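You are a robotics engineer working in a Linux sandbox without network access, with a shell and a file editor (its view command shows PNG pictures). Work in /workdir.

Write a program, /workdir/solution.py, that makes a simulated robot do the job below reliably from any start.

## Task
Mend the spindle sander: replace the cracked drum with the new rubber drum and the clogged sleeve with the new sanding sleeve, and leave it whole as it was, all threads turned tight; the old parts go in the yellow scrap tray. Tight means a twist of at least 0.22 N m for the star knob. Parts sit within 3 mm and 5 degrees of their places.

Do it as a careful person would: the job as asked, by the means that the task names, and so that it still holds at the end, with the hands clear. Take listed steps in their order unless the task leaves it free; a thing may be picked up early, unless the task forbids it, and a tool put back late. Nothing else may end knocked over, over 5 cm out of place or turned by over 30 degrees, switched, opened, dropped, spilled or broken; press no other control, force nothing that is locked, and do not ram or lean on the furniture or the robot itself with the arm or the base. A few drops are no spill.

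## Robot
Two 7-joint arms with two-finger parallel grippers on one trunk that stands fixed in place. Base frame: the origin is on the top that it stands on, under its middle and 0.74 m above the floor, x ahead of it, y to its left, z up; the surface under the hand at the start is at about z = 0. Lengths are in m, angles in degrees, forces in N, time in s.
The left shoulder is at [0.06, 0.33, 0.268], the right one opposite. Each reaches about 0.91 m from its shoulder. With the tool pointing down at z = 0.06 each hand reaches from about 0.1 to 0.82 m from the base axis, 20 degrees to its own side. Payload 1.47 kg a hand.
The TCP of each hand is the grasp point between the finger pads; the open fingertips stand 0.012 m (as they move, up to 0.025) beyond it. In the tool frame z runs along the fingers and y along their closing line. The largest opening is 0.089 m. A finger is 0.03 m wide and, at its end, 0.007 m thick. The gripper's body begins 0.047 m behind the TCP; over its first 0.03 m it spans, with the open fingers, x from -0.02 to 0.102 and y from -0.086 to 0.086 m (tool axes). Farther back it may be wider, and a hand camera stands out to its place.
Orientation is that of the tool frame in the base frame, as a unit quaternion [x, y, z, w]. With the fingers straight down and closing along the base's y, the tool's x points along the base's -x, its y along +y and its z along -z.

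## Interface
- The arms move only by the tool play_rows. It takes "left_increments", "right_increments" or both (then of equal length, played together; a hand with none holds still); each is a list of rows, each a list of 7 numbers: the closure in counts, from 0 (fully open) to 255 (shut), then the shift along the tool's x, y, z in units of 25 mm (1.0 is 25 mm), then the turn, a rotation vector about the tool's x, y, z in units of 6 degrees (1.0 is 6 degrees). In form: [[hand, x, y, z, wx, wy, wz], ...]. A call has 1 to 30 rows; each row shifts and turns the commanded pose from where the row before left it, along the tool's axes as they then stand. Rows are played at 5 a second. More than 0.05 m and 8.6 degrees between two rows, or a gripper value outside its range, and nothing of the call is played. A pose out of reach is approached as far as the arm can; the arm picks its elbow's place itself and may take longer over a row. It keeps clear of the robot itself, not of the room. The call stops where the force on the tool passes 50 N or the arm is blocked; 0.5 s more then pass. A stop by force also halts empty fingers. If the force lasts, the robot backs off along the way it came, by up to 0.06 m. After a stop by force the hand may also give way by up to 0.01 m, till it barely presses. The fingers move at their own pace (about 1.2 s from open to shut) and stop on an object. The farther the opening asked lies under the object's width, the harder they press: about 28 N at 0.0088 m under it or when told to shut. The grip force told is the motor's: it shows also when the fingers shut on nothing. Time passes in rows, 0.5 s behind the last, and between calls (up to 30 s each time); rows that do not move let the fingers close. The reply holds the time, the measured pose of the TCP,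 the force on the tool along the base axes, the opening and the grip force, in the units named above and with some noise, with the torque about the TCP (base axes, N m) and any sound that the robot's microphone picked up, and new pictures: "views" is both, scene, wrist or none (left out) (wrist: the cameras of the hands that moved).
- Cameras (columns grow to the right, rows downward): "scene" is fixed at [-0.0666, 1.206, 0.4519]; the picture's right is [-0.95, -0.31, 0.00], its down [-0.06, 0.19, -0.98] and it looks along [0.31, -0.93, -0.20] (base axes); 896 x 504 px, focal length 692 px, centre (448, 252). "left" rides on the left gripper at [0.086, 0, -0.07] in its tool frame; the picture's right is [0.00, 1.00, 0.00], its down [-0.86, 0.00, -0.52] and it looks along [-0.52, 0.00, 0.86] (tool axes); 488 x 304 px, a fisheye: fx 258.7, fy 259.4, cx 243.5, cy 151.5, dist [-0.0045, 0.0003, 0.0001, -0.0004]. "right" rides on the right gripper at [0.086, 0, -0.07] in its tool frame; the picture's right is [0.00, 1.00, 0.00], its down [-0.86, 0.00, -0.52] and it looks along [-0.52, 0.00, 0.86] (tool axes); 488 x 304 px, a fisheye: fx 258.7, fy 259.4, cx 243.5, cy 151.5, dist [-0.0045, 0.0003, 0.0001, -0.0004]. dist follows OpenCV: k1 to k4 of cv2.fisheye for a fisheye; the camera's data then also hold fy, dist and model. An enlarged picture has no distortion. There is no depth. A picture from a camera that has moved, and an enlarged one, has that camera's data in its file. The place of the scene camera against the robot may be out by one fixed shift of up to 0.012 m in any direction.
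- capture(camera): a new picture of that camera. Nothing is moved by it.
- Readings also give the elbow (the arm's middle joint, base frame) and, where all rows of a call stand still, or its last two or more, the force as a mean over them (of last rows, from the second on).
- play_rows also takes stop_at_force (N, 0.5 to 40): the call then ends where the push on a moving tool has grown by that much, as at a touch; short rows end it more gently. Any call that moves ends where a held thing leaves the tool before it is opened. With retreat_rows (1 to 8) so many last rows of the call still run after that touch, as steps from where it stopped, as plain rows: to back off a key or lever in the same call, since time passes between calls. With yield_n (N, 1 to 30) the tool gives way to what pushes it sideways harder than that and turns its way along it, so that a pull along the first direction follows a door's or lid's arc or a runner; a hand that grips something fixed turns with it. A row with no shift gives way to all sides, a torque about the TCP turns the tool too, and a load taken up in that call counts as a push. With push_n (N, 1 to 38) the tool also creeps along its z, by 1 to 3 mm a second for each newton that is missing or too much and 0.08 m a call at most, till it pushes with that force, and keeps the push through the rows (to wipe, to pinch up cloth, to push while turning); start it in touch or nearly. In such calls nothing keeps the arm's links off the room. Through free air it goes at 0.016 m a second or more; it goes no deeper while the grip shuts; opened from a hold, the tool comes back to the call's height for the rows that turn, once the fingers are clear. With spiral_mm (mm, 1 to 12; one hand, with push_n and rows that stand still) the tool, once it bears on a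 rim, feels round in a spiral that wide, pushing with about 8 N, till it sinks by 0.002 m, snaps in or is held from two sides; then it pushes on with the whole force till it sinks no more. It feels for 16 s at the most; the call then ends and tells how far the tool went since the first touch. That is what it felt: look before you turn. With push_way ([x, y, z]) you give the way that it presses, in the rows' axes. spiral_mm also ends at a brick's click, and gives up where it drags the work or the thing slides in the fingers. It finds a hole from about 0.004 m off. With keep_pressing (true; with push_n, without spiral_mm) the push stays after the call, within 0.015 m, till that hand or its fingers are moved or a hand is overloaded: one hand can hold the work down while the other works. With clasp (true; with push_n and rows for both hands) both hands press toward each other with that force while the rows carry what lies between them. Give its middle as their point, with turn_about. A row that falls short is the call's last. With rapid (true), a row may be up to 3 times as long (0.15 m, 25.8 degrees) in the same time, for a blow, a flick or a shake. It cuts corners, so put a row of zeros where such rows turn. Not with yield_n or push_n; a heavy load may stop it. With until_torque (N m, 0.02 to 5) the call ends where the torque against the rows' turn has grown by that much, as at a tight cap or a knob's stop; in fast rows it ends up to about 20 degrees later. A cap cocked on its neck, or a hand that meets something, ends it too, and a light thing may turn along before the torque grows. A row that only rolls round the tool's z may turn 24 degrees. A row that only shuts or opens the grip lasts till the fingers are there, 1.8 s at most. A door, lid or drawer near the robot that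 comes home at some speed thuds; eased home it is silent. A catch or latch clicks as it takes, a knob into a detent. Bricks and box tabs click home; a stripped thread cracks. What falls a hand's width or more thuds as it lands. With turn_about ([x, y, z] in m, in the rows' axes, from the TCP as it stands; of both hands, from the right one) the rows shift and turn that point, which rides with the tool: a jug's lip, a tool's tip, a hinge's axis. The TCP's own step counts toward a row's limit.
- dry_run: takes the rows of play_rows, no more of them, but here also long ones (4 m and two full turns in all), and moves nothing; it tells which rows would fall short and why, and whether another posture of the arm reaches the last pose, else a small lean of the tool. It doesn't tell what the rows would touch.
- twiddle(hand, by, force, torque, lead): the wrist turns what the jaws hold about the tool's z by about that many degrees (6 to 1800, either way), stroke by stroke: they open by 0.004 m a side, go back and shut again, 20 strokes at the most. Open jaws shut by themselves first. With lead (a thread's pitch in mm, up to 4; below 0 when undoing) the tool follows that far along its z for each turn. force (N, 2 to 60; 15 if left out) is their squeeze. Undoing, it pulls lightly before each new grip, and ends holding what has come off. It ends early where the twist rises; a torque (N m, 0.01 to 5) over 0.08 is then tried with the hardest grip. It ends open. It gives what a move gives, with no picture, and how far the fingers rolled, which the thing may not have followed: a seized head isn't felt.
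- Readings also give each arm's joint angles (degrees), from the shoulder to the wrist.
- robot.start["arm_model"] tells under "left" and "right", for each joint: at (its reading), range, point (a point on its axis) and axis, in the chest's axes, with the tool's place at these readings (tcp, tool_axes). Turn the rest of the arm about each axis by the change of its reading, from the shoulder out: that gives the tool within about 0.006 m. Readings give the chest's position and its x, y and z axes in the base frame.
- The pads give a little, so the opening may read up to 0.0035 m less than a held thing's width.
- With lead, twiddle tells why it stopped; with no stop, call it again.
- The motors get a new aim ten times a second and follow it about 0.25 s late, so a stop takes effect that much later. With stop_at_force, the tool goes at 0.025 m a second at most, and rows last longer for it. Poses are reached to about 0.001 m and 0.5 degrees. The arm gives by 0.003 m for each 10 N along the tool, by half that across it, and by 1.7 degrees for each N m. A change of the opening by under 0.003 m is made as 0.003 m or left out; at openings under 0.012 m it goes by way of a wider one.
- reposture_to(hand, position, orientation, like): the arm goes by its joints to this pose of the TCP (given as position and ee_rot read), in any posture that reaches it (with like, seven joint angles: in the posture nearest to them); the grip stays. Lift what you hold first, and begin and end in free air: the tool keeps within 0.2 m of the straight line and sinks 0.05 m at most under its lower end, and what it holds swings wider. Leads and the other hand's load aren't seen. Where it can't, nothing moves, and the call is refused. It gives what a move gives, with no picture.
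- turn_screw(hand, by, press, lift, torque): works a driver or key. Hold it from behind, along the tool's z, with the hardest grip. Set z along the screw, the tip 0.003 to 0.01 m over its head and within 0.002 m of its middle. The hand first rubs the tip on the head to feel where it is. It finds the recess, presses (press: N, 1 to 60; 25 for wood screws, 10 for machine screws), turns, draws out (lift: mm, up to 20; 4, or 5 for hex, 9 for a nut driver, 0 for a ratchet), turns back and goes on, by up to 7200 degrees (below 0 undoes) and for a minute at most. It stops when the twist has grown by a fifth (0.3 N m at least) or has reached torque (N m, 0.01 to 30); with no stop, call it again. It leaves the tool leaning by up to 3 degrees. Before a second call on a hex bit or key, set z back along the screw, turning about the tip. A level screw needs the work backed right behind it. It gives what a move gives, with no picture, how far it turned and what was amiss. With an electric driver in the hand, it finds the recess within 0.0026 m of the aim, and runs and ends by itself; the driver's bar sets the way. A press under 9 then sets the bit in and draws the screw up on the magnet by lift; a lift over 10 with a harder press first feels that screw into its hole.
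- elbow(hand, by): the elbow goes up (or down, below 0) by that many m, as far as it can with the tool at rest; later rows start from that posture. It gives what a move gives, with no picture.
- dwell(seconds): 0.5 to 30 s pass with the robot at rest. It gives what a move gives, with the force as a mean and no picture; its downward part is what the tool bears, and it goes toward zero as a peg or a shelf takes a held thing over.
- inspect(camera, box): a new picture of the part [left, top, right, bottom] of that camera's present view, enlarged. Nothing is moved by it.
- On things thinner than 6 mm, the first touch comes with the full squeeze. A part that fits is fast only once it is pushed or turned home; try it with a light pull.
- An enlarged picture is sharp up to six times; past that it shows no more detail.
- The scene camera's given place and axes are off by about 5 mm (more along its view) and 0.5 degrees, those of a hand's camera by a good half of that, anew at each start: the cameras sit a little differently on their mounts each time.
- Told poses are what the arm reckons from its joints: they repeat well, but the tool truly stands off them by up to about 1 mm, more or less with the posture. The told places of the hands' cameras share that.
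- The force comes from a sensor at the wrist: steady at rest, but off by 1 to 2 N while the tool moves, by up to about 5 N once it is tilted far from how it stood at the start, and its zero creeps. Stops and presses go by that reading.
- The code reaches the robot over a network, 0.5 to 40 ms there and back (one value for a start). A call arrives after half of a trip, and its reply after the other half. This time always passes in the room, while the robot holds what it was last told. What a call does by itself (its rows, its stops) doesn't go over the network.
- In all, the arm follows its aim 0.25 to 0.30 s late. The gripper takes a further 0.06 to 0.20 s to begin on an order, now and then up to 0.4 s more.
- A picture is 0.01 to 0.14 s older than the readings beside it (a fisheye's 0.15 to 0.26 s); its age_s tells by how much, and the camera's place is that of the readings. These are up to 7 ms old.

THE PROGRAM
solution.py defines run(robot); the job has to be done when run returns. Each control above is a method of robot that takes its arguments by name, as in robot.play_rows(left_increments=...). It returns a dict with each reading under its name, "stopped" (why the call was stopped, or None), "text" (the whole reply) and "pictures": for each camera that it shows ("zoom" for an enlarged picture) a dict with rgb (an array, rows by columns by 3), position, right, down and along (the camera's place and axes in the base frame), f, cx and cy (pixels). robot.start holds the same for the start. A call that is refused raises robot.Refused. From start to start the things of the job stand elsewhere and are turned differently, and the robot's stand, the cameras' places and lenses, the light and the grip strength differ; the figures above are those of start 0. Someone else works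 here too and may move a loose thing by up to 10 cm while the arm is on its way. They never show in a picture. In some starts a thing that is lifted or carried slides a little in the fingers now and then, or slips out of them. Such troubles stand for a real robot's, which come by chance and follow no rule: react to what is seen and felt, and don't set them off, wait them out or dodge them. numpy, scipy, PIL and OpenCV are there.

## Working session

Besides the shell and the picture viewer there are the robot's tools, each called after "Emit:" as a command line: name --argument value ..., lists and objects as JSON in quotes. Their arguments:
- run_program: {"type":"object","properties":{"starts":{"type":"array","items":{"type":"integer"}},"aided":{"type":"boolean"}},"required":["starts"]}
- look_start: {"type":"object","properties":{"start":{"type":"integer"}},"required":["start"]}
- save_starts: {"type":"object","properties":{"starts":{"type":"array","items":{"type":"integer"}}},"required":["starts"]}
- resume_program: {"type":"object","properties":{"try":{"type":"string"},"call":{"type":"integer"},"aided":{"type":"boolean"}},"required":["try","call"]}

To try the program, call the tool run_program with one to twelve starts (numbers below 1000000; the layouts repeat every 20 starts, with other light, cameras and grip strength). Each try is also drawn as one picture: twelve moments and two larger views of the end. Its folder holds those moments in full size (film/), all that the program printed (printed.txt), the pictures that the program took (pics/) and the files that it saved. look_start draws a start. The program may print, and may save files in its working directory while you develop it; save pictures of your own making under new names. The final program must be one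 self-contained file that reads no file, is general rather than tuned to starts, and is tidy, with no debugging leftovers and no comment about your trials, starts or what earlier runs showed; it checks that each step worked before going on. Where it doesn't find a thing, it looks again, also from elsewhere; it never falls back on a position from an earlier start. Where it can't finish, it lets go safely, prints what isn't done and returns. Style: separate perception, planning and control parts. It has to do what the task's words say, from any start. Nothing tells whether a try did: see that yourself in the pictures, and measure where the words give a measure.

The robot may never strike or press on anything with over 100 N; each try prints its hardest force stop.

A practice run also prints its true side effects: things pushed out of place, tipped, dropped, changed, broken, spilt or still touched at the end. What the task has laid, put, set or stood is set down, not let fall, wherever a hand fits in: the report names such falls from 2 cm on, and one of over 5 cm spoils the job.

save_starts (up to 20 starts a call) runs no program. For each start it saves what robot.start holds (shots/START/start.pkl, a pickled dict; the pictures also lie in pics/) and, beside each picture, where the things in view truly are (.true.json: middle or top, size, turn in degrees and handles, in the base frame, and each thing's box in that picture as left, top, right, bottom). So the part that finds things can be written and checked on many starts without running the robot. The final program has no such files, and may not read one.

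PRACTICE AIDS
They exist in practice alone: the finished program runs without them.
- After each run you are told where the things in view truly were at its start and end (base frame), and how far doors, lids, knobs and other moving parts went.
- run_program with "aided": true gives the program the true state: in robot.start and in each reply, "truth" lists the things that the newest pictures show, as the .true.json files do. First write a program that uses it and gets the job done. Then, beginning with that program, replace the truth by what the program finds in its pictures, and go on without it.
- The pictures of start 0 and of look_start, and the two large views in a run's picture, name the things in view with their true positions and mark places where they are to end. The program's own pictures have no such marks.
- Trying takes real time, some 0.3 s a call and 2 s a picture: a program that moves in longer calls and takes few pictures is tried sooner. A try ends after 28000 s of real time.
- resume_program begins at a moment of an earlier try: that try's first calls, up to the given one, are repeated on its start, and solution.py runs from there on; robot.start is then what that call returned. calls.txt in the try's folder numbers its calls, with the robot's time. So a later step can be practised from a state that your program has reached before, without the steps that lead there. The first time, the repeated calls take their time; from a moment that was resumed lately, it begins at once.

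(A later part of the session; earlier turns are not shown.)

```bash
cd /workdir; cat prog/c_plan.py prog/d_ctl.py
```

```text
# ======================================================================================
# Planning
# ======================================================================================

Held = namedtuple("Held", "part pose")  # the pose is in the tool frame
Stance = namedtuple("Stance", "tcp rot")

SPARE = 0.02  # kept under the hand and its load on the way
SWING_Z, SWING_RADIUS = 0.38, 0.55  # an arm changes its posture at least so high, and at most so far out
FOLDED_GAP = 0.205  # the least distance from shoulder to wrist, unless the wrist is flipped
ELBOW_ROOM = 0.245  # kept between the tool and the other arm's base
BENCH_AHEAD = 0.32  # the hands keep to the bench within this much beyond the spindle
MAX_TWIST = 135.0  # of the wrist, either way from its middle
MAX_LEAN = 25.0  # of the tool, for work on the spindle
RIGHTING_LEANS = (-55.0, 78.0)  # the tool's least and most lean when it stands a fallen part up

RIGID_POINTS = np.vstack([  # of the camera, the palm and the wrist, in the tool frame
    grid_of(np.linspace(0.04, 0.11, 6), [-0.034, -0.012, 0.012, 0.034], [-0.047, -0.1]),
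    grid_of([-0.04, 0.04], np.linspace(-0.06, 0.06, 7), [-0.077]),
    *(circle(0.06, -back, 12) for back in (0.12, 0.18, 0.24, 0.31))])


def body_points(opening):
    knuckles = grid_of([-0.022, 0.0, 0.022], np.linspace(-1, 1, 13) * (opening / 2 + 0.046), [-0.047])
    return np.vstack([knuckles, RIGID_POINTS])


def finger_points(opening):
    gap, tip = opening / 2, fingertip(opening)
    rows = [(gap, tip), (gap + 0.009, tip), (gap + 0.018, tip - 0.025), (gap + 0.035, tip - 0.05)]
    return np.array([(x, side * y, z) for x in (-0.016, 0, 0.016) for side in (1, -1) for y, z in rows])


def hand_points(opening, held=None):
    """Points that span a hand and its load, in the tool frame."""
    points = [body_points(opening), finger_points(opening)]
    if held:
        points += [hull(held.part, held.pose), ends_of(held.part, held.pose)]
    return np.vstack(points)


def downward(yaw, lean=0.0):
    """The tool pointing down with its fingers level; a positive lean raises the camera's side."""
    return spin(yaw) * Rotation.from_euler("y", 180.0 + lean, degrees=True)


def yaw_of(rot):
    return bearing_of(rot.apply([0, 1, 0])) - 90.0


def lean_of(rot):
    x, _, z = rot.as_matrix()[2]
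    return np.degrees(np.arctan2(x, -z))


def easy_yaw(side, place):
    """The tool's yaw at which the wrist is in the middle of its range."""
    return bearing_of(np.asarray(place)[:2] - ARM_BASES[side]) + 180.0


def twist_of(side, stance):
    return wrap(yaw_of(stance.rot) - easy_yaw(side, stance.tcp))


def twisted(side, tcp, twist, lean=0.0):
    """The stance at a place with the wrist at a twist."""
    return Stance(np.asarray(tcp, float), downward(easy_yaw(side, tcp) + twist, lean))


def twist_range(side, place, span=2 * MAX_TWIST):
    """The least and most twist at a place, no more than a span apart, with the camera clear of both arms."""
    twists = np.arange(-MAX_TWIST, MAX_TWIST + 1, 5.0)
    angles = np.radians(easy_yaw(side, place) + twists)
    cameras = np.asarray(place)[:2] - 0.11 * np.column_stack([np.cos(angles), np.sin(angles)])
    clear = np.min([apart(cameras, base) for base in ARM_BASES.values()], axis=0) > 0.155
    runs = np.split(twists[clear], np.flatnonzero(np.diff(twists[clear]) > 5) + 1)
    low, high = max(runs, key=len)[[0, -1]] if clear.any() else (0.0, 0.0)
    half = min(span, high - low) / 2
    middle = np.clip(0.0, low + half, high - half)
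    return middle - half, middle + half


def eye_of(stance):
    return stance.tcp + stance.rot.apply(CAMERA_PLACE)


def other_side(side):
    return "left" if side == "right" else "right"


def wrist_gap(side, stance):
    """How far the wrist is from the shoulder. Under FOLDED_GAP the elbow cannot fold far enough."""
    return np.linalg.norm(stance.tcp - stance.rot.apply([0, 0, 0.247]) - at(ARM_BASES[side], SHOULDER_Z))


def strokes(side, spindle, knob, way):
    """The twists at which the wrist begins and ends each stroke on the knob, ten turns in all.

    way is 1 to undo and -1 to tighten. Each stroke begins with the pads on two pairs of lobes.
    """
    first, last = twist_range(side, spindle)[::way]
    lobe, turned = bearing_of(knob.frame[:, 0]) - easy_yaw(side, spindle), 0.0
    while turned < 3600:
        start = first + way * (way * (lobe - first) % 60)
        yield start, last
        lobe, turned = last, turned + max(abs(last - start), 30)


def into_tool(pose, stance):
    return Pose(stance.rot.inv().apply(pose.centre - stance.tcp), stance.rot.inv().as_matrix() @ pose.frame)


def out_of_tool(pose, stance):
    return Pose(stance.tcp + stance.rot.apply(pose.centre), stance.rot.as_matrix() @ pose.frame)


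def is_skew(held):
    """Whether the pads are not parallel to the part's axis, so that no lean of the tool stands it up."""
    return abs(held.pose.frame[1, 2]) > 0.2


def righting_lean(held):
    """The tool's lean at which the held part stands as it does in the sander."""
    x, _, z = held.pose.frame[:, 2]
    middle = np.mean(RIGHTING_LEANS)
    lean = wrap(np.degrees(np.arctan2(x, -z)) - middle, 180 if held.part.reversible else 360) + middle
    return 0.0 if is_skew(held) else lean


def set_down_leans(held, lean):
    """The tool's leans at which to put its load down, best first; one is the lean at which it was taken."""
    wanted = np.clip(righting_lean(held), *RIGHTING_LEANS)
    return (lean, 0.0) if is_skew(held) else (wanted, min(wanted, 60.0), lean)


def is_square(part, pose, stance):
    """Whether a part that is taken in a stance is ready to be fitted."""
    return max(tilt_of(part, pose), abs(lean_of(stance.rot))) < MAX_LEAN and apart(stance.tcp, pose.centre) < 0.004


def pads_meet(part, pose):
    """Whether the pads come near enough to the axis of a part whose pose is given in the tool frame."""
    x, _, z = np.linspace(*ends_of(part, pose), 7).T
    return np.hypot(np.maximum(np.abs(x) - 0.015, 0), np.maximum(z - fingertip(part.width) + 0.002, 0)).min() < 0.006


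def stance_over(held, rot, place, foot_z):
    """The stance that has the held part over a place, with its lowest point at a height."""
    depth = depth_below_centre(held.part, rot.as_matrix() @ held.pose.frame)
    return Stance(at(place, foot_z + depth) - rot.apply(held.pose.centre), rot)


def raised(stance, by):
    return Stance(stance.tcp + by * UP, stance.rot)


def breadth(part, pose):
    """The width between the pads of a part whose pose is given in the tool frame."""
    return extent(part, pose.frame[1, 2]) + extent(part, -pose.frame[1, 2])


def open_width(part, pose):
    return min(breadth(part, pose) + 0.022, FULL_OPENING)


def shifted_with(part, old, new, stance):
    """A stance that was planned for one pose of a part, moved along to another."""
    if is_lying(part, new):
        turn = spin(wrap(bearing_of(new.frame[:, 2]) - bearing_of(old.frame[:, 2]), 180))
    else:
        turn = spin(wrap(bearing_of(new.frame[:, 0]) - bearing_of(old.frame[:, 0]), 60) * part.lobed)
    return Stance(new.centre + turn.apply(stance.tcp - old.centre), turn * stance.rot)


def relaxed(side, stance):
    """A stance a little nearer to the middle of the arm's reach, with less twist and lean."""
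    twist = twist_of(side, stance)
    twist += np.clip(np.mean(twist_range(side, stance.tcp)) - twist, -24, 24)
    outward = apart(stance.tcp, ARM_BASES[side]) - 0.3
    inward = spin(easy_yaw(side, stance.tcp)).apply([np.clip(outward, -0.02, 0.02), 0, 0])
    return twisted(side, stance.tcp + inward, twist, lean_of(stance.rot) / 2)


def parking(side):
    """Where an idle hand waits, out of the other's way."""
    return twisted(side, at(ARM_BASES[side] + [0.205, 0.26 if side == "left" else -0.26], 0.42), 0.0)


def lookouts(side):
    """Stances from which a hand's camera sees its half of the bench."""
    sign = 1 if side == "left" else -1
    posts = [((0.37, 0.10), 180), ((0.30, 0.12), 60), ((0.38, 0.36), 180), ((0.28, 0.45), 100), ((0.25, 0.0), 170)]
    return [Stance(np.array([x, sign * y, 0.43]), downward(sign * yaw)) for (x, y), yaw in posts]


class Scene:
    """What is known of the workplace, and the stances and routes that it allows."""

    def __init__(self):
        self.relief = Relief()
        self.spindle = self.table = self.tray = None
        self.poses = {}  # of the parts that are at rest and whose place is known
        self.variety = 0  # how freely stances are picked; it grows so that a failed one isn't just repeated
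        self._random = np.random.default_rng(0)

    def on_spindle(self, pose):
        return apart(pose.centre, self.spindle) < 0.008 and pose.centre[2] > TABLE_Z + 0.025

    def at_spindle(self, pose):
        return apart(pose.centre, self.spindle) < 0.036

    def move_spindle(self, place):
        """Note a better place for the spindle, and so for what is on it."""
        for part, pose in self.poses.items():
            if self.on_spindle(pose):
                self.poses[part] = Pose(at(place, pose.centre[2]), pose.frame)
        self.spindle = place

    def in_tray(self, pose):
        return within(self.tray, pose.centre, -0.015) and pose.centre[2] < TRAY_RIM_Z + 0.005

    def is_seated(self, part, pose):
        return (apart(pose.centre, self.spindle) < 0.0025 and abs(pose.centre[2] - part.seat) < 0.0028
                and tilt_of(part, pose) < 4)

    def floor(self, points):
        """The height of the surface that a part would rest on."""
        return np.where(within(self.table, points), TABLE_Z, np.where(within(self.tray, points), TRAY_FLOOR_Z, 0.0))

    def in_sight(self, eye, points):
        """Whether the points show from the eye, or the sander's table hides them."""
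        share = np.clip((TABLE_Z - points[..., 2:]) / (eye[2] - points[..., 2:]), 0, 1)
        return (points[..., 2] >= TABLE_Z) | ~within(self.table, points + share * (eye - points))

    def supports(self, eye, around, radius):
        """Points of the surfaces that a part may rest on, within a radius and in sight of the eye."""
        points = level_grid(0.004, 0.0).reshape(-1, 3)
        points = points[(apart(points, around) < radius) & (points[:, 0] < self.spindle[0] + BENCH_AHEAD)]
        top = at([0, 0], TABLE_Z) + points[within(self.table, points) & (apart(points, self.spindle) > 0.03)]
        points = points[~within(self.table, points, -0.01)]
        points[:, 2] = TRAY_FLOOR_Z * within(self.tray, points)
        free = self.in_sight(eye, points + 0.025 * UP)
        free &= within(self.tray, points, -0.012) | ~within(self.tray, points, 0.008)
        for foot in (np.zeros(2), *ARM_BASES.values()):
            free &= apart(points, foot) > 0.07
        return np.vstack([top, points[free]])

    def bodies(self, ignoring):
        """The spindle and the known parts but one, each as points that span it."""
        shaft = at(self.spindle, 0.0) + np.vstack([circle(0.008, z, 8) for z in (TABLE_Z, STUD_TOP_Z)])
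        return [shaft] + [hull(part, pose, 0.002) for part, pose in self.poses.items() if part is not ignoring]

    def skyline(self, points, ignoring=None):
        """The height of whatever stands at the points, leaving out one part."""
        height = self.relief.height(points)
        for pose in self.poses.values():
            height = np.where(apart(points, pose.centre) < 0.055, 0.0, height)
        for box, top in ((self.table, TABLE_Z), (self.tray, TRAY_RIM_Z)):
            height = np.where(within(box, points, 0.04), np.minimum(height, top), height)
        height = np.where(within(self.tray, points, 0.005), TRAY_RIM_Z, height)
        height = np.where(within(self.tray, points, -0.012), TRAY_FLOOR_Z, height)
        height = np.where(within(self.table, points, 0.008), TABLE_Z, height)
        height = np.where(apart(points, self.spindle) < 0.016, STUD_TOP_Z, height)
        for part, pose in self.poses.items():
            if part is not ignoring:
                spread = np.hypot(part.radius, part.half) if is_lying(part, pose) else part.radius
                near = apart(points, pose.centre) < spread + 0.008
                height = np.where(near, np.maximum(height, top_of(part, pose)), height)
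        return height

    def room_under(self, stance, tool_points, ignoring=None):
        points = stance.tcp + stance.rot.apply(tool_points)
        return (points[:, 2] - self.skyline(points, ignoring)).min()

    def clearance(self, stance, opening, ignoring=None):
        """The room that a stance leaves; fingertips are allowed right down to the surface."""
        if self.room_under(stance, finger_points(opening), ignoring) < -0.003:
            return 0.0
        return min(self.room_under(stance, body_points(opening), ignoring), SPARE)

    def is_plausible(self, part, pose):
        """Whether a part could be there. What shows hard by a tall thing is a marking on that thing."""
        around = self.skyline(pose.centre + circle(0.03, 0.0, 12), part)
        return pose.centre[2] > TABLE_Z or (around > TABLE_Z + 0.01).sum() < 3

    def way_out(self, part, pose):
        """The level shift that takes a part on the bench out from under the table's edge."""
        axes = spin(self.table.yaw).as_matrix()[:, :2]
        local = (hull(part, pose) - at(self.table.centre, 0.0)) @ axes
        shifts = np.maximum(self.table.half + 0.006 - np.abs(local).min(0), 0) * np.sign(local.mean(0))
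        least = np.abs(shifts).argmin()
        return axes[:, least] * shifts[least] * (pose.centre[2] < TABLE_Z)

    def route(self, side, start, goal, points):
        """Stances that lead up, round the arm's base, as low as is safe for the points, and down to the goal.

        A tool that leans far is brought more upright for the way.
        """
        base = ARM_BASES[side]
        ends = np.array([[apart(end.tcp, base), bearing_of(end.tcp[:2] - base), twist_of(side, end),
                          np.clip(lean_of(end.rot), -MAX_LEAN, MAX_LEAN)] for end in (start, goal)])
        way = [twisted(side, at(base, 0.0) + spin(bearing).apply([radius, 0, 0]), twist, lean)
               for radius, bearing, twist, lean in np.linspace(*ends, 61)]
        safe = SPARE - min(self.room_under(stance, points)
                           for stance in way + [raised(end, -end.tcp[2]) for end in (start, goal)])
        legs = int(np.clip(np.ceil(abs(ends[1, 1] - ends[0, 1]) / 25), 1, 6))
        heights = np.linspace(max(safe, start.tcp[2]), max(safe, goal.tcp[2]), legs + 1)
        way = [raised(stance, z) for stance, z in zip(way[::60 // legs], heights)]
        return [Stance(way[0].tcp, start.rot), *way, Stance(way[-1].tcp, goal.rot), goal]

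    def sides_for(self, place, preferred):
        """The hands that have room to work at a place: the nearer first, but on the table the preferred one."""
        sides = sorted(ARM_BASES, key=lambda side: apart(place, ARM_BASES[side]))
        if within(self.table, place):
            sides = [preferred, other_side(preferred)]
        return [side for side in sides if apart(place, ARM_BASES[other_side(side)]) > ELBOW_ROOM]

    def ranked(self, side, options, ignoring=None):
        """The stances that leave room, best first. options: (stance, opening, extra cost)."""
        rated = []
        for stance, opening, cost in options:
            twist, (low, high) = twist_of(side, stance), twist_range(side, stance.tcp)
            elbow_room = apart(stance.tcp, ARM_BASES[other_side(side)]) - ELBOW_ROOM
            room = self.clearance(stance, opening, ignoring) if low <= twist <= high and elbow_room > 0 else -1.0
            if room > 0:
                cost += (abs(twist) / 40 + abs(lean_of(stance.rot)) / 4 + 500 * (SPARE - room)
                         + 100 * max(0.24 - wrist_gap(side, stance), 0) + 30 * max(0.07 - elbow_room, 0))
                rated.append((cost + self.variety * self._random.random(), stance))
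        return [stance for _, stance in sorted(rated, key=lambda item: item[0])]

    def overlooks(self, side, place, height, points):
        """Stances that look down on a place from up to three sides, from a height or from as low as there is room."""
        low, high = twist_range(side, place, 200)
        over = at(place, self.floor(place) + height)
        stances = [twisted(side, over, twist) for twist in ((low + high) / 2, low, high)]
        stances = [raised(stance, max(SPARE - self.room_under(stance, points), 0.0)) for stance in stances]
        return sorted(stances, key=lambda stance: not self.in_sight(eye_of(stance), at(place, self.floor(place))))

    def grasp(self, part, pose, rot):
        """The stance in which a tool so turned takes the part."""
        lean = lean_of(rot)
        if tilt_of(part, pose) < 25 and abs(lean) < MAX_LEAN:
            return Stance(pose.centre + part.reach * UP, rot)
        _, low, high = max(part.barrels)
        middle = pose.centre + pose.frame[:, 2] * (low + high) / 2
        tip = fingertip(2 * part.radius)
        lowest = rot.apply([[-0.015, 0, tip], [0.015, 0, tip]])[:, 2].min()
        sunk = max(self.floor(pose.centre) + 0.0045 - middle[2] - lowest, 0.0)
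        way = rot.apply([-0.012 * np.clip(lean / 30, -1, 1), 0, tip])
        return Stance(middle + way * sunk / way[2], rot)

    def grasps(self, side, part):
        """Stances to take a part in. One that has fallen is taken so that the wrist can right it."""
        pose, options = self.poses[part], []
        if is_lying(part, pose):
            yaws = bearing_of(pose.frame[:, 2]) + np.array([0, 180])
        elif part.lobed:
            yaws = bearing_of(pose.frame[:, 0]) + np.arange(0, 360, 60)
        else:
            yaws = easy_yaw(side, pose.centre) + np.arange(0, 360, 15)
        if tilt_of(part, pose) > 25:
            leans, rises = range(-30, 61, 10), [0.0, 0.012]
        elif part.reversible:
            leans, rises = (10, 0, -5, -10, -15, -20), [0.0, 0.012]
        else:
            leans, rises = (0, -8), [0.0]
        for yaw, lean, rise in grid_of(yaws, leans, rises):
            stance = raised(self.grasp(part, pose, downward(yaw, lean)), rise)
            in_tool = into_tool(pose, stance)
            later = abs(righting_lean(Held(part, in_tool)))
            options.append((stance, open_width(part, in_tool), max(later - MAX_LEAN, 0) / 2 + 400 * rise))
        return self.ranked(side, options, part)

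    def rough_grasps(self, side, part):
        """Stances that get some hold on a part in a tight place: at any angle, and off its middle."""
        pose, options = self.poses[part], []
        for yaw, lean in grid_of(self.table.yaw + np.arange(0, 360, 15), (-20, -10, 0, 20, 35, 50)):
            centred = self.grasp(part, pose, downward(yaw, lean))
            for shift in grid_of(np.arange(-0.024, 0.025, 0.006), [0.0], [0.0, 0.012] if part.reversible else [0.0]):
                stance = Stance(centred.tcp + spin(yaw).apply(shift), centred.rot)
                in_tool = into_tool(pose, stance)
                if pads_meet(part, in_tool):
                    slant = abs(np.sin(2 * np.arcsin(np.clip(in_tool.frame[1, 2], -1, 1))))
                    options.append((stance, open_width(part, in_tool), 400 * np.linalg.norm(shift) + 8 * slant))
        return self.ranked(side, options, part)

    def set_downs(self, side, held, box, floor_z, lean):
        """Stances that put the held part on a free spot of a box, off its middle.

        A part that is left lying points at the spindle, which leaves the knuckles room to take it again.
        """
        margin, options = held.part.radius + (0.008 if box is self.table else 0.022), []
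        for local in grid_of(*(np.linspace(margin - half, half - margin, 7) for half in box.half), [0.0]):
            spot, to_edge = box.centre + spin(box.yaw).apply(local)[:2], min(box.half - np.abs(local[:2]))
            others = [apart(spot, pose.centre) for pose in self.poses.values()] + [apart(spot, self.spindle)]
            if min(others) < 0.062 or apart(spot, box.centre) < 0.035:
                continue
            to_fetch = [apart(spot, pose.centre) for part, pose in self.poses.items() if part in NEW_PARTS]
            cost = (30 * max(0.085 - min(others), 0) + 50 * max(0.05 - to_edge, 0)
                    + 10 * max(0.25 - min(to_fetch, default=1.0), 0))
            across = spin(bearing_of(spot - self.spindle)).apply([0, 1, 0])
            for yaw in easy_yaw(side, spot) + np.arange(0, 360, 30):
                stance = stance_over(held, downward(yaw, lean), spot, floor_z)
                astray = abs(stance.rot.apply(held.pose.frame[:, 2]) @ across)
                options.append((stance, open_width(*held), cost + 10 * astray))
        return self.ranked(side, options)

    def fittings(self, side, held, twist):
        """Stances that hold the part upright just over the stud, nearest to a twist of the wrist first."""
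        twists = sorted(np.linspace(*twist_range(side, self.spindle), 9),
                        key=lambda other: abs(other - twist) + 10 * self.variety * self._random.random())
        rots = [twisted(side, at(self.spindle, 0.0), other, righting_lean(held)).rot for other in twists]
        return [stance_over(held, rot, self.spindle, STUD_TOP_Z + 0.008) for rot in rots]


# ======================================================================================
# Control
# ======================================================================================

class Hand:
    """One arm with its gripper and camera."""

    def __init__(self, robot, side):
        self.robot, self.side = robot, side
        self.mount = np.zeros(6)  # the camera's mount error
        self.spindle = None  # the spindle's place by this arm's own reckoning, once it is calibrated
        self.held = None
        self.hitch = None  # why the last rows did not run to their end
        self._read(robot.start)
        self.aim = self.stance  # the commanded stance, from which rows go on
        self.asked = min(self.opening, FULL_OPENING)

    def _read(self, reply):
        def reading(name):
            return reply[self.side + "_" + name]

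        self.stance = Stance(np.array(reading("position")), Rotation.from_quat(reading("ee_rot")))
        self.opening, self.squeeze = reading("opening"), reading("grasp_force")
        self.flipped = abs(reading("joint angles")[4]) > 110
        return reply

    def _row(self, shift=(0, 0, 0), turn=(0, 0, 0)):
        closure = np.clip(255 * (1 - self.asked / FULL_OPENING), 0, 255)
        return [float(value) for value in (closure, *np.divide(shift, 0.025), *np.divide(turn, 6))]

    def _rows(self, stances, step, turn):
        """Rows from the present aim through the stances. The wrist never goes round by the back."""
        rows, start = [], self.aim
        for end in stances:
            swing = (twist_of(self.side, end) - twist_of(self.side, start)
                     + wrap(easy_yaw(self.side, end.tcp) - easy_yaw(self.side, start.tcp)))
            rest = (start.rot.inv() * spin(-swing) * end.rot).as_rotvec(degrees=True)
            count = int(np.ceil(max(np.linalg.norm(end.tcp - start.tcp) / step,
                                    (abs(swing) + np.linalg.norm(rest)) / turn, 1e-6)))
            before = start.rot
            for k in range(1, count + 1):
                after = spin(swing * k / count) * start.rot * Rotation.from_rotvec(rest * k / count, degrees=True)
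                rows.append(self._row(before.inv().apply(end.tcp - start.tcp) / count,
                                      (before.inv() * after).as_rotvec(degrees=True)))
                before = after
            start = end
        return rows

    def _play(self, rows, **options):
        """Play rows. Returns whether they ran to their end."""
        for first in range(0, len(rows), 30):
            reply = self._read(self.robot.play_rows(**{self.side + "_increments": rows[first:first + 30]}, **options))
            self.hitch = reply["stopped"] or next((key for key in reply if "out of reach" in key), None)
            if self.hitch:
                self.aim = self.stance
                return False
        return True

    def reaches(self, stances):
        rows = self._rows(stances, 0.25, 70)
        return "every row is in reach" in self.robot.dry_run(**{self.side + "_increments": rows[:30]})

    def move(self, *stances, step=0.03):
        """Move through free air, from where the tool is measured to be, and come to rest."""
        self.aim = self.stance
        rows = self._rows(stances, step, 8) + [self._row()] * 2
        self.aim = stances[-1]
        if not self._play(rows):
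            raise Trouble("the %s hand was stopped on its way (%s)" % (self.side, self.hitch))

    def ease(self, *stances, force, step=0.004):
        """Move slowly and stop at a touch. Returns whether the hand got there."""
        rows = self._rows(stances, step, 8)
        self.aim = stances[-1]
        return self._play(rows, stop_at_force=force)

    def holds_fast(self):
        """Pull lightly on what the fingers hold. Returns whether it resists."""
        self.ease(raised(self.aim, 0.004), force=4, step=0.002)
        return "force" in (self.hitch or "")

    def feel_in(self, force):
        """Press down and feel round in a small spiral for the way in."""
        way = [float(value) for value in self.aim.rot.inv().apply(-UP)]
        self._play([self._row()] * 5, push_n=force, spiral_mm=4, push_way=way)
        self.aim = self.stance

    def roll(self, degrees, **options):
        """Turn an upright tool about its own axis; positive is clockwise from above."""
        count = int(np.ceil(abs(degrees) / 24))
        self.aim = Stance(self.aim.tcp, self.aim.rot * spin(degrees))
        return self._play([self._row(turn=(0, 0, degrees / count))] * count, **options)

    def tighten(self, torque):
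        """Screw on what is between the fingers. Returns whether the torque was reached."""
        reply = self.robot.twiddle(hand=self.side, by=720, force=30, torque=torque, lead=THREAD_PITCH * 1000)
        self._read(reply)
        self.aim, self.asked = self.stance, self.opening
        return "torque asked for" in (reply["stopped"] or "")

    def grip(self, width):
        self.asked = min(width, FULL_OPENING)
        self._play([self._row()])

    def feel_for(self, width):
        """Close step by step from a width, till the fingers press firmly on something."""
        for step in np.arange(width, 0.012, -0.004):
            if self.squeeze < 17:
                self.grip(step)

    def grips(self, width=None):
        """Whether the fingers press on something; if a width is given, on something about that wide."""
        return self.squeeze > 3 and (width is None or -0.007 < self.opening - width < 0.005)

    def rise(self):
        """Go up, and in if the arm is stretched, till the hand is high over everything."""
        if self.stance.tcp[2] < SWING_Z - 0.01:
            outward = self.aim.tcp[:2] - ARM_BASES[self.side]
            place = ARM_BASES[self.side] + outward * min(1.0, SWING_RADIUS / np.linalg.norm(outward))
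            self.move(Stance(at(place, SWING_Z), self.aim.rot))

    def swing_to(self, stance, flipped=False):
        """Go by the joints, high over the bench, into an easy posture.

        With the wrist flipped, the hand hangs on the near side of the forearm and gets closer to its own base.
        """
        self.rise()
        sign = 1 if self.side == "right" else -1
        roll = -sign * twist_of(self.side, stance)
        flip = np.copysign(160, roll)
        like = [sign * wrap(easy_yaw(self.side, stance.tcp) - 180), -15, 0, 110]
        like += [flip, -85, roll - flip] if flipped else [0, 85, roll]
        reply = self._read(self.robot.reposture_to(hand=self.side, position=stance.tcp.tolist(),
                                                   orientation=stance.rot.as_quat().tolist(),
                                                   like=[float(angle) for angle in like]))
        self.aim = self.stance if reply["stopped"] else stance
        self.move(stance)

    def unflip(self):
        if self.flipped:
            self.swing_to(lookouts(self.side)[0])

    def _view(self, picture):
        return View(picture, self.stance.tcp, self.stance.rot, self.opening, self.mount)

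    def first_view(self):
        return self._view(self.robot.start["pictures"][self.side])

    def look(self):
        return self._view(self.robot.capture(camera=self.side)["pictures"][self.side])

    def zoom(self, centres, radius):
        """An enlarged picture of what lies within a radius of the given points."""
        right, down, along = self.stance.rot.apply(CAMERA_AXES)
        wide = self._view(dict(self.robot.start["pictures"][self.side], right=right, down=down, along=along))
        pixels = wide.project(np.reshape(centres, (-1, 1, 3)) + radius * np.array([right, -right, down, -down]))
        low, high = pixels.min((0, 1)), pixels.max((0, 1))
        size = np.array(wide.rgb.shape[1::-1])
        side = int(np.clip((high - low).max(), 60, size.min()))
        corner = np.clip((low + high - side) / 2, 0, size - side).astype(int).tolist()
        box = corner + [value + side for value in corner]
        return self._view(self.robot.inspect(camera=self.side, box=box)["pictures"]["zoom"])
```

```bash
cd /workdir; sed -n 1,330p prog/e_job.py
```

```text
# ======================================================================================
# The job
# ======================================================================================

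TIGHT = 0.4  # N m; well over the 0.22 asked for
ATTEMPTS = 14  # for each part's way from one place to the next


class Job:
    def __init__(self, robot):
        self.scene = Scene()
        self.setbacks = (Trouble, robot.Refused)
        self.hands = {side: Hand(robot, side) for side in ARM_BASES}
        self.hand = self.hands["right"]  # the one at work
        self.parked = None  # the side of the other one, once it is out of the way
        self.last_seen = {}  # where each part was, to begin a search there
        self.ruled_out = []  # places where the part at hand seemed to be, but could not be taken
        self.tight = True

    # ---------------------------------------------------------------- getting about

    def use(self, side):
        """Put one hand to work, with the other out of its way."""
        other = other_side(side)
        if self.parked != other:
            self.parked = None
            for name, stance in ((other, parking(other)), (side, lookouts(side)[0])):
                self.hand = self.hands[name]
                self.hand.swing_to(stance)
            self.parked = other

    def route(self, goal):
        hand = self.hand
        return self.scene.route(hand.side, hand.aim, goal, hand_points(hand.asked, hand.held))

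    def travel(self, goal):
        self.hand.move(*self.route(goal))

    def first_in_reach(self, stances, down=0.0):
        """The first of the stances that the arm can reach from above, with a little to spare."""
        for stance in stances[:60]:
            inward = spin(easy_yaw(self.hand.side, stance.tcp)).apply([0.006, 0, -down])
            if self.hand.reaches(self.route(raised(stance, 0.03)) + [stance, Stance(stance.tcp + inward, stance.rot)]):
                return stance
        return None

    # ---------------------------------------------------------------- looking

    def look(self):
        view = self.hand.look()
        self.scene.relief.carve(view)
        return view

    def views_from_above(self):
        """Wide pictures from one lookout after another, by the hand at work and then by the other."""
        for side in sorted(self.hands, key=lambda side: self.hands[side] is not self.hand):
            for stance in lookouts(side):
                self.use(side)
                self.hand.grip(FULL_OPENING)
                self.hand.rise()
                if self.hand.reaches([stance]):
                    self.hand.move(stance)
                    yield self.look()

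    def views_over(self, place, height):
        """Wide pictures of a place from one side after another."""
        hand = self.hand if self.hand.held else self.hands[self.scene.sides_for(place, self.hand.side)[0]]
        opening = hand.asked if hand.held else FULL_OPENING
        for stance in self.scene.overlooks(hand.side, place, height, hand_points(opening, hand.held)):
            self.use(hand.side)
            hand.grip(opening)
            if hand.reaches(self.route(stance)):
                self.travel(stance)
                yield self.look()

    def locate(self, views):
        """Find the sander and the tray, adding pictures from above to the given ones."""
        scene = self.scene
        for count, view in enumerate(self.views_from_above(), 1):
            views.append(view)
            spindle, tray = find_ring(views), find_tray(views)
            if count >= 2 and spindle is not None and tray is not None:
                break
        else:
            raise Trouble("the sander or the tray is nowhere to be seen")
        table, scene.tray = find_table(views, spindle), tray
        if all(hand.spindle is None for hand in self.hands.values()) or apart(table.centre, scene.table.centre) > 0.015:
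            scene.table = table
            scene.move_spindle(spindle)
            for hand in self.hands.values():
                hand.spindle = None

    def survey(self):
        scene, views = self.scene, [hand.first_view() for hand in self.hands.values()]
        for view in views:
            scene.relief.carve(view)
        self.locate(views)
        for part in (OLD_DRUM, OLD_SLEEVE, WASHER, KNOB):
            scene.poses[part] = upright(at(scene.spindle, part.seat))
        for part in NEW_PARTS:
            view = self.look()
            guesses = suggest_resting(view, part, scene.supports(view.eye, scene.spindle, 1.0), 0)
            scene.poses[part] = self.pick_out(part, [guesses]) or self.search(part)
        return True

    def calibrate(self):
        """Look at the red ring from several sides, for the camera's mount and the spindle's exact place."""
        hand, scene = self.hand, self.scene
        hand.grip(FULL_OPENING)
        (low, high), views = twist_range(hand.side, scene.spindle, 180), []
        for z, twist in ((0.33, low), (0.33, high), (0.25, high), (0.25, (low + high) / 2), (0.25, low)):
            self.travel(twisted(hand.side, at(scene.spindle, z), twist))
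            views.append(hand.zoom(at(scene.spindle, TABLE_Z), RING_RADIUS + 0.02))
            if z > 0.3:
                self.look()
        result = calibrate_on_ring(views, scene.spindle)
        if result is None:
            self.locate([])
            raise Trouble("the spindle's ring could not be measured")
        hand.mount, hand.spindle = result

    def examine(self, part, pose, off):
        """Fit a part to an enlarged picture of where it should be. Returns the picture and the pose."""
        view = self.hand.zoom(pose.centre, np.hypot(part.radius, part.half) + 0.008 + off)
        if apart(pose.centre, self.scene.spindle) < 0.004 and tilt_of(part, pose) < 5:
            return view, refine_on_spindle(view, part, pose, self.hand.spindle is not None)
        if self.scene.at_spindle(pose):
            return view, refine_perched(view, part, pose)
        view.cover(self.scene.bodies(part), nearer_than=np.linalg.norm(pose.centre - view.eye) + 0.02)
        return view, refine_resting(view, part, pose, off)

    def confirm(self, part, expected, off=0.004):
        """Look closely at where a part should be, and note where it is. Raises if it isn't there."""
        self.scene.poses.pop(part, None)
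        self.last_seen[part] = expected.centre
        view, pose = self.examine(part, expected, off)
        if match_of(view, part, pose) < SURE:
            raise Trouble("the %s is not where it was expected" % part.name)
        self.scene.poses[part] = pose
        return pose

    def pick_out(self, part, kinds):
        """Examine guesses at a part's pose and return the best fit, or None.

        The kinds of guesses go from usual to odd; an odder one has to be clearly more like the picture.
        """
        best, bar = None, SURE
        for guesses in kinds:
            guesses = [pose for pose in guesses if self.scene.is_plausible(part, pose)
                       and all(apart(pose.centre, place) > 0.015 for place in self.ruled_out)]
            fits = [self.examine(part, guess, 0.002) for guess in guesses]
            quality, pose = max(((likeness(close, part, pose), pose) for close, pose in fits),
                                key=lambda fit: fit[0], default=(0.0, None))
            if quality > bar:
                best, bar = pose, quality + 0.04
        return best

    def spot(self, part, view, around, radius):
        """The pose in which a part shows near a place in the wide picture just taken, or None."""
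        scene, kinds = self.scene, []
        if apart(around, scene.spindle) < radius:
            kinds = [suggest_on_spindle(view, part, scene.spindle), suggest_perched(view, part, scene.spindle)]
        view.cover(scene.bodies(part))
        supports = scene.supports(view.eye, around, radius)
        return self.pick_out(part, [suggest_resting(view, part, supports, tilt) for tilt in (0, *part.falls)] + kinds)

    def look_closer(self, part, pose):
        """Go close, if the arm can, to be sure of a part. Returns its pose, or None if it isn't there."""
        place = pose.centre
        for view in islice(self.views_over(place, 0.15), 2):
            pose = self.spot(part, view, place, 0.04)
            if pose:
                break
        return pose

    def search(self, part):
        """Look for a part round where it last was, then all over the bench."""
        place = self.last_seen.get(part, self.scene.spindle)
        nearby = self.views_over(place, 0.22) if part in self.last_seen else []
        for views, radius in ((nearby, 0.2), (self.views_from_above(), 1.0)):
            for view in views:
                guess = self.spot(part, view, place, radius)
                pose = guess and self.look_closer(part, guess)
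                if pose:
                    return pose
        self.ruled_out.clear()
        self.locate([])
        raise Trouble("the %s is nowhere to be seen" % part.name)

    def check_hold(self):
        """Make sure that the part is still in the fingers."""
        hand = self.hand
        if not hand.grips():
            part, hand.held = hand.held.part, None
            self.last_seen[part] = hand.stance.tcp
            raise Trouble("the %s has left the fingers" % part.name)

    def look_at_load(self, *also):
        """Measure how the part sits in the fingers now. Returns the picture."""
        hand = self.hand
        self.check_hold()
        part, pose = hand.held.part, out_of_tool(hand.held.pose, hand.stance)
        view = hand.zoom(ends_of(part, pose) + list(also), 0.04 if also else 0.03)
        pose, quality = refine_held(view, part, pose)
        if quality > SURE:
            hand.held = Held(part, into_tool(pose, hand.stance))
        return view

    def find_tray_again(self):
        trays = (find_tray([view]) for view in self.views_over(self.scene.tray.centre, 0.33))
        self.scene.tray = next(filter(None, trays), self.scene.tray)

    def check_tray(self):
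        """Make sure that the tray is still under the hand."""
        tray, quality = fit_box([self.look()], "yellow", TRAY_RIM_Z, self.scene.tray, 0.015, 8.0)
        if quality < 0.25 or apart(tray.centre, self.scene.tray.centre) > 0.012:
            self.find_tray_again()
            raise Trouble("the tray has been moved")

    # ---------------------------------------------------------------- taking and putting

    def choose_grasp(self, part):
        """Put a hand to work that can take the part, and return the stance for it."""
        scene = self.scene
        sides = scene.sides_for(scene.poses[part].centre, self.hand.side if part in NEW_PARTS else "right")
        for plan, side in product((scene.grasps, scene.rough_grasps), sides):
            if self.hands[side].spindle is None:
                self.use(side)
                self.calibrate()
            scene.move_spindle(self.hands[side].spindle)
            stances = plan(side, part)
            if stances:
                self.use(side)
            stance = self.first_in_reach([stance for stance in stances if wrist_gap(side, stance) >= FOLDED_GAP])
            close_in = [stance for stance in stances
                        if wrist_gap(side, stance) < FOLDED_GAP and abs(lean_of(stance.rot)) < MAX_LEAN]
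            if close_in and not stance:
                self.hand.swing_to(Stance(at(close_in[0].tcp, SWING_Z), close_in[0].rot), flipped=True)
                stance = self.first_in_reach(close_in)
            if stance:
                return stance
            self.hand.unflip()
        self.ruled_out.append(scene.poses.pop(part).centre)
        raise Trouble("no hand can get at the %s" % part.name)

    def reach_round(self, part):
        """Bring open fingers round a part, looking at it again on the way down. Returns its pose."""
        stance = chosen = self.choose_grasp(part)
        hand, scene = self.hand, self.scene
        pose = planned = scene.poses[part]
        hand.grip(open_width(part, into_tool(pose, stance)))
        for gap, off in ((0.05, 0.006), (0.012, 0.002)):
            top = max(top_of(part, pose), STUD_TOP_Z * scene.on_spindle(pose))
            hover = Stance(at(stance.tcp, top + gap + 0.027), stance.rot)
            if pose is planned:
                self.travel(hover)
            else:
                hand.move(hover, step=0.015)
            pose = self.confirm(part, pose, off)
            if apart(pose.centre, planned.centre) > 0.015:
                raise Trouble("the %s has been moved" % part.name)
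            stance = shifted_with(part, planned, pose, chosen)
        hand.move(Stance(at(stance.tcp, hover.tcp[2]), stance.rot))
        del scene.poses[part]
        if not hand.ease(stance, force=4) and hand.stance.tcp[2] > stance.tcp[2] + 0.002:
            raise Trouble("the fingers did not get down round the %s (%s)" % (part.name, hand.hitch))
        return pose

    def close_on(self, part, pose):
        """Close the fingers and check by their opening what they hold."""
        hand = self.hand
        in_tool = into_tool(pose, hand.stance)
        held = Held(part, Pose(in_tool.centre * [1, 0, 1], in_tool.frame))
        if is_skew(held):
            hand.feel_for(breadth(*held) - part.squeeze)
        else:
            hand.grip(part.width - part.squeeze)
        by_hub, by_flange = hand.grips(part.width), hand.grips(2 * part.radius)
        if not (by_hub or by_flange or is_skew(held) and hand.grips()):
            self.ruled_out.append(pose.centre)
            raise Trouble("the fingers did not close on the %s" % part.name)
        lies_flat = not is_lying(part, pose) and not self.scene.at_spindle(pose)
        if lies_flat and by_hub != by_flange and by_flange != (tilt_of(part, pose) > 90):
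            self.scene.poses[part] = Pose(pose.centre, pose.frame * [1, -1, -1])
            raise Trouble("the %s lies the other way up" % part.name)
        hand.held = held

    def lift(self):
        """Raise the held part off its support, or right off the spindle. Returns whether it came free."""
        hand = self.hand
        part, pose = hand.held.part, out_of_tool(hand.held.pose, hand.aim)
        to_top = STUD_TOP_Z + 0.008 + part.half - pose.centre[2] if self.scene.on_spindle(pose) else 0.0
        way = max(to_top, 0.01) * UP + self.scene.way_out(part, pose)
        came_free = hand.ease(Stance(hand.aim.tcp + way, hand.aim.rot), force=15, step=0.005)
        self.check_hold()
        return came_free

    def take(self, part):
        """Take a part. Returns whether it is held ready to be fitted."""
        pose = self.reach_round(part)
        ready = is_square(part, pose, self.hand.aim)
        if part is KNOB and self.scene.on_spindle(pose):
            self.unscrew(pose)
        else:
            self.close_on(part, pose)
        if not self.lift():
            raise Trouble("the %s does not come free" % part.name)
        self.hand.unflip()
        return ready

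    def let_go(self):
        """Open, rise clear and see that the part stands where it was put."""
        hand = self.hand
        part, pose = hand.held.part, out_of_tool(hand.held.pose, hand.stance)
        hand.grip(hand.opening + 0.018)
        hand.held, self.last_seen[part] = None, pose.centre
        hand.move(raised(hand.aim, 0.06), step=0.012)
        if tilt_of(part, pose) < 25:
            height = pose.centre[2] if self.scene.on_spindle(pose) else self.scene.floor(pose.centre) + part.half
            self.confirm(part, upright(at(pose.centre, height), bearing_of(pose.frame[:, 0])))

    def set_down(self, box, floor_z):
        """Put the held part on a free spot of the sander's table or of the tray, upright if the wrist allows."""
        hand, held = self.hand, self.hand.held
        for lean in set_down_leans(held, lean_of(hand.aim.rot)):
            stance = self.first_in_reach(self.scene.set_downs(hand.side, held, box, floor_z, lean), 0.005)
            if stance:
                break
        else:
            raise Trouble("there is no spot for the %s" % held.part.name)
```

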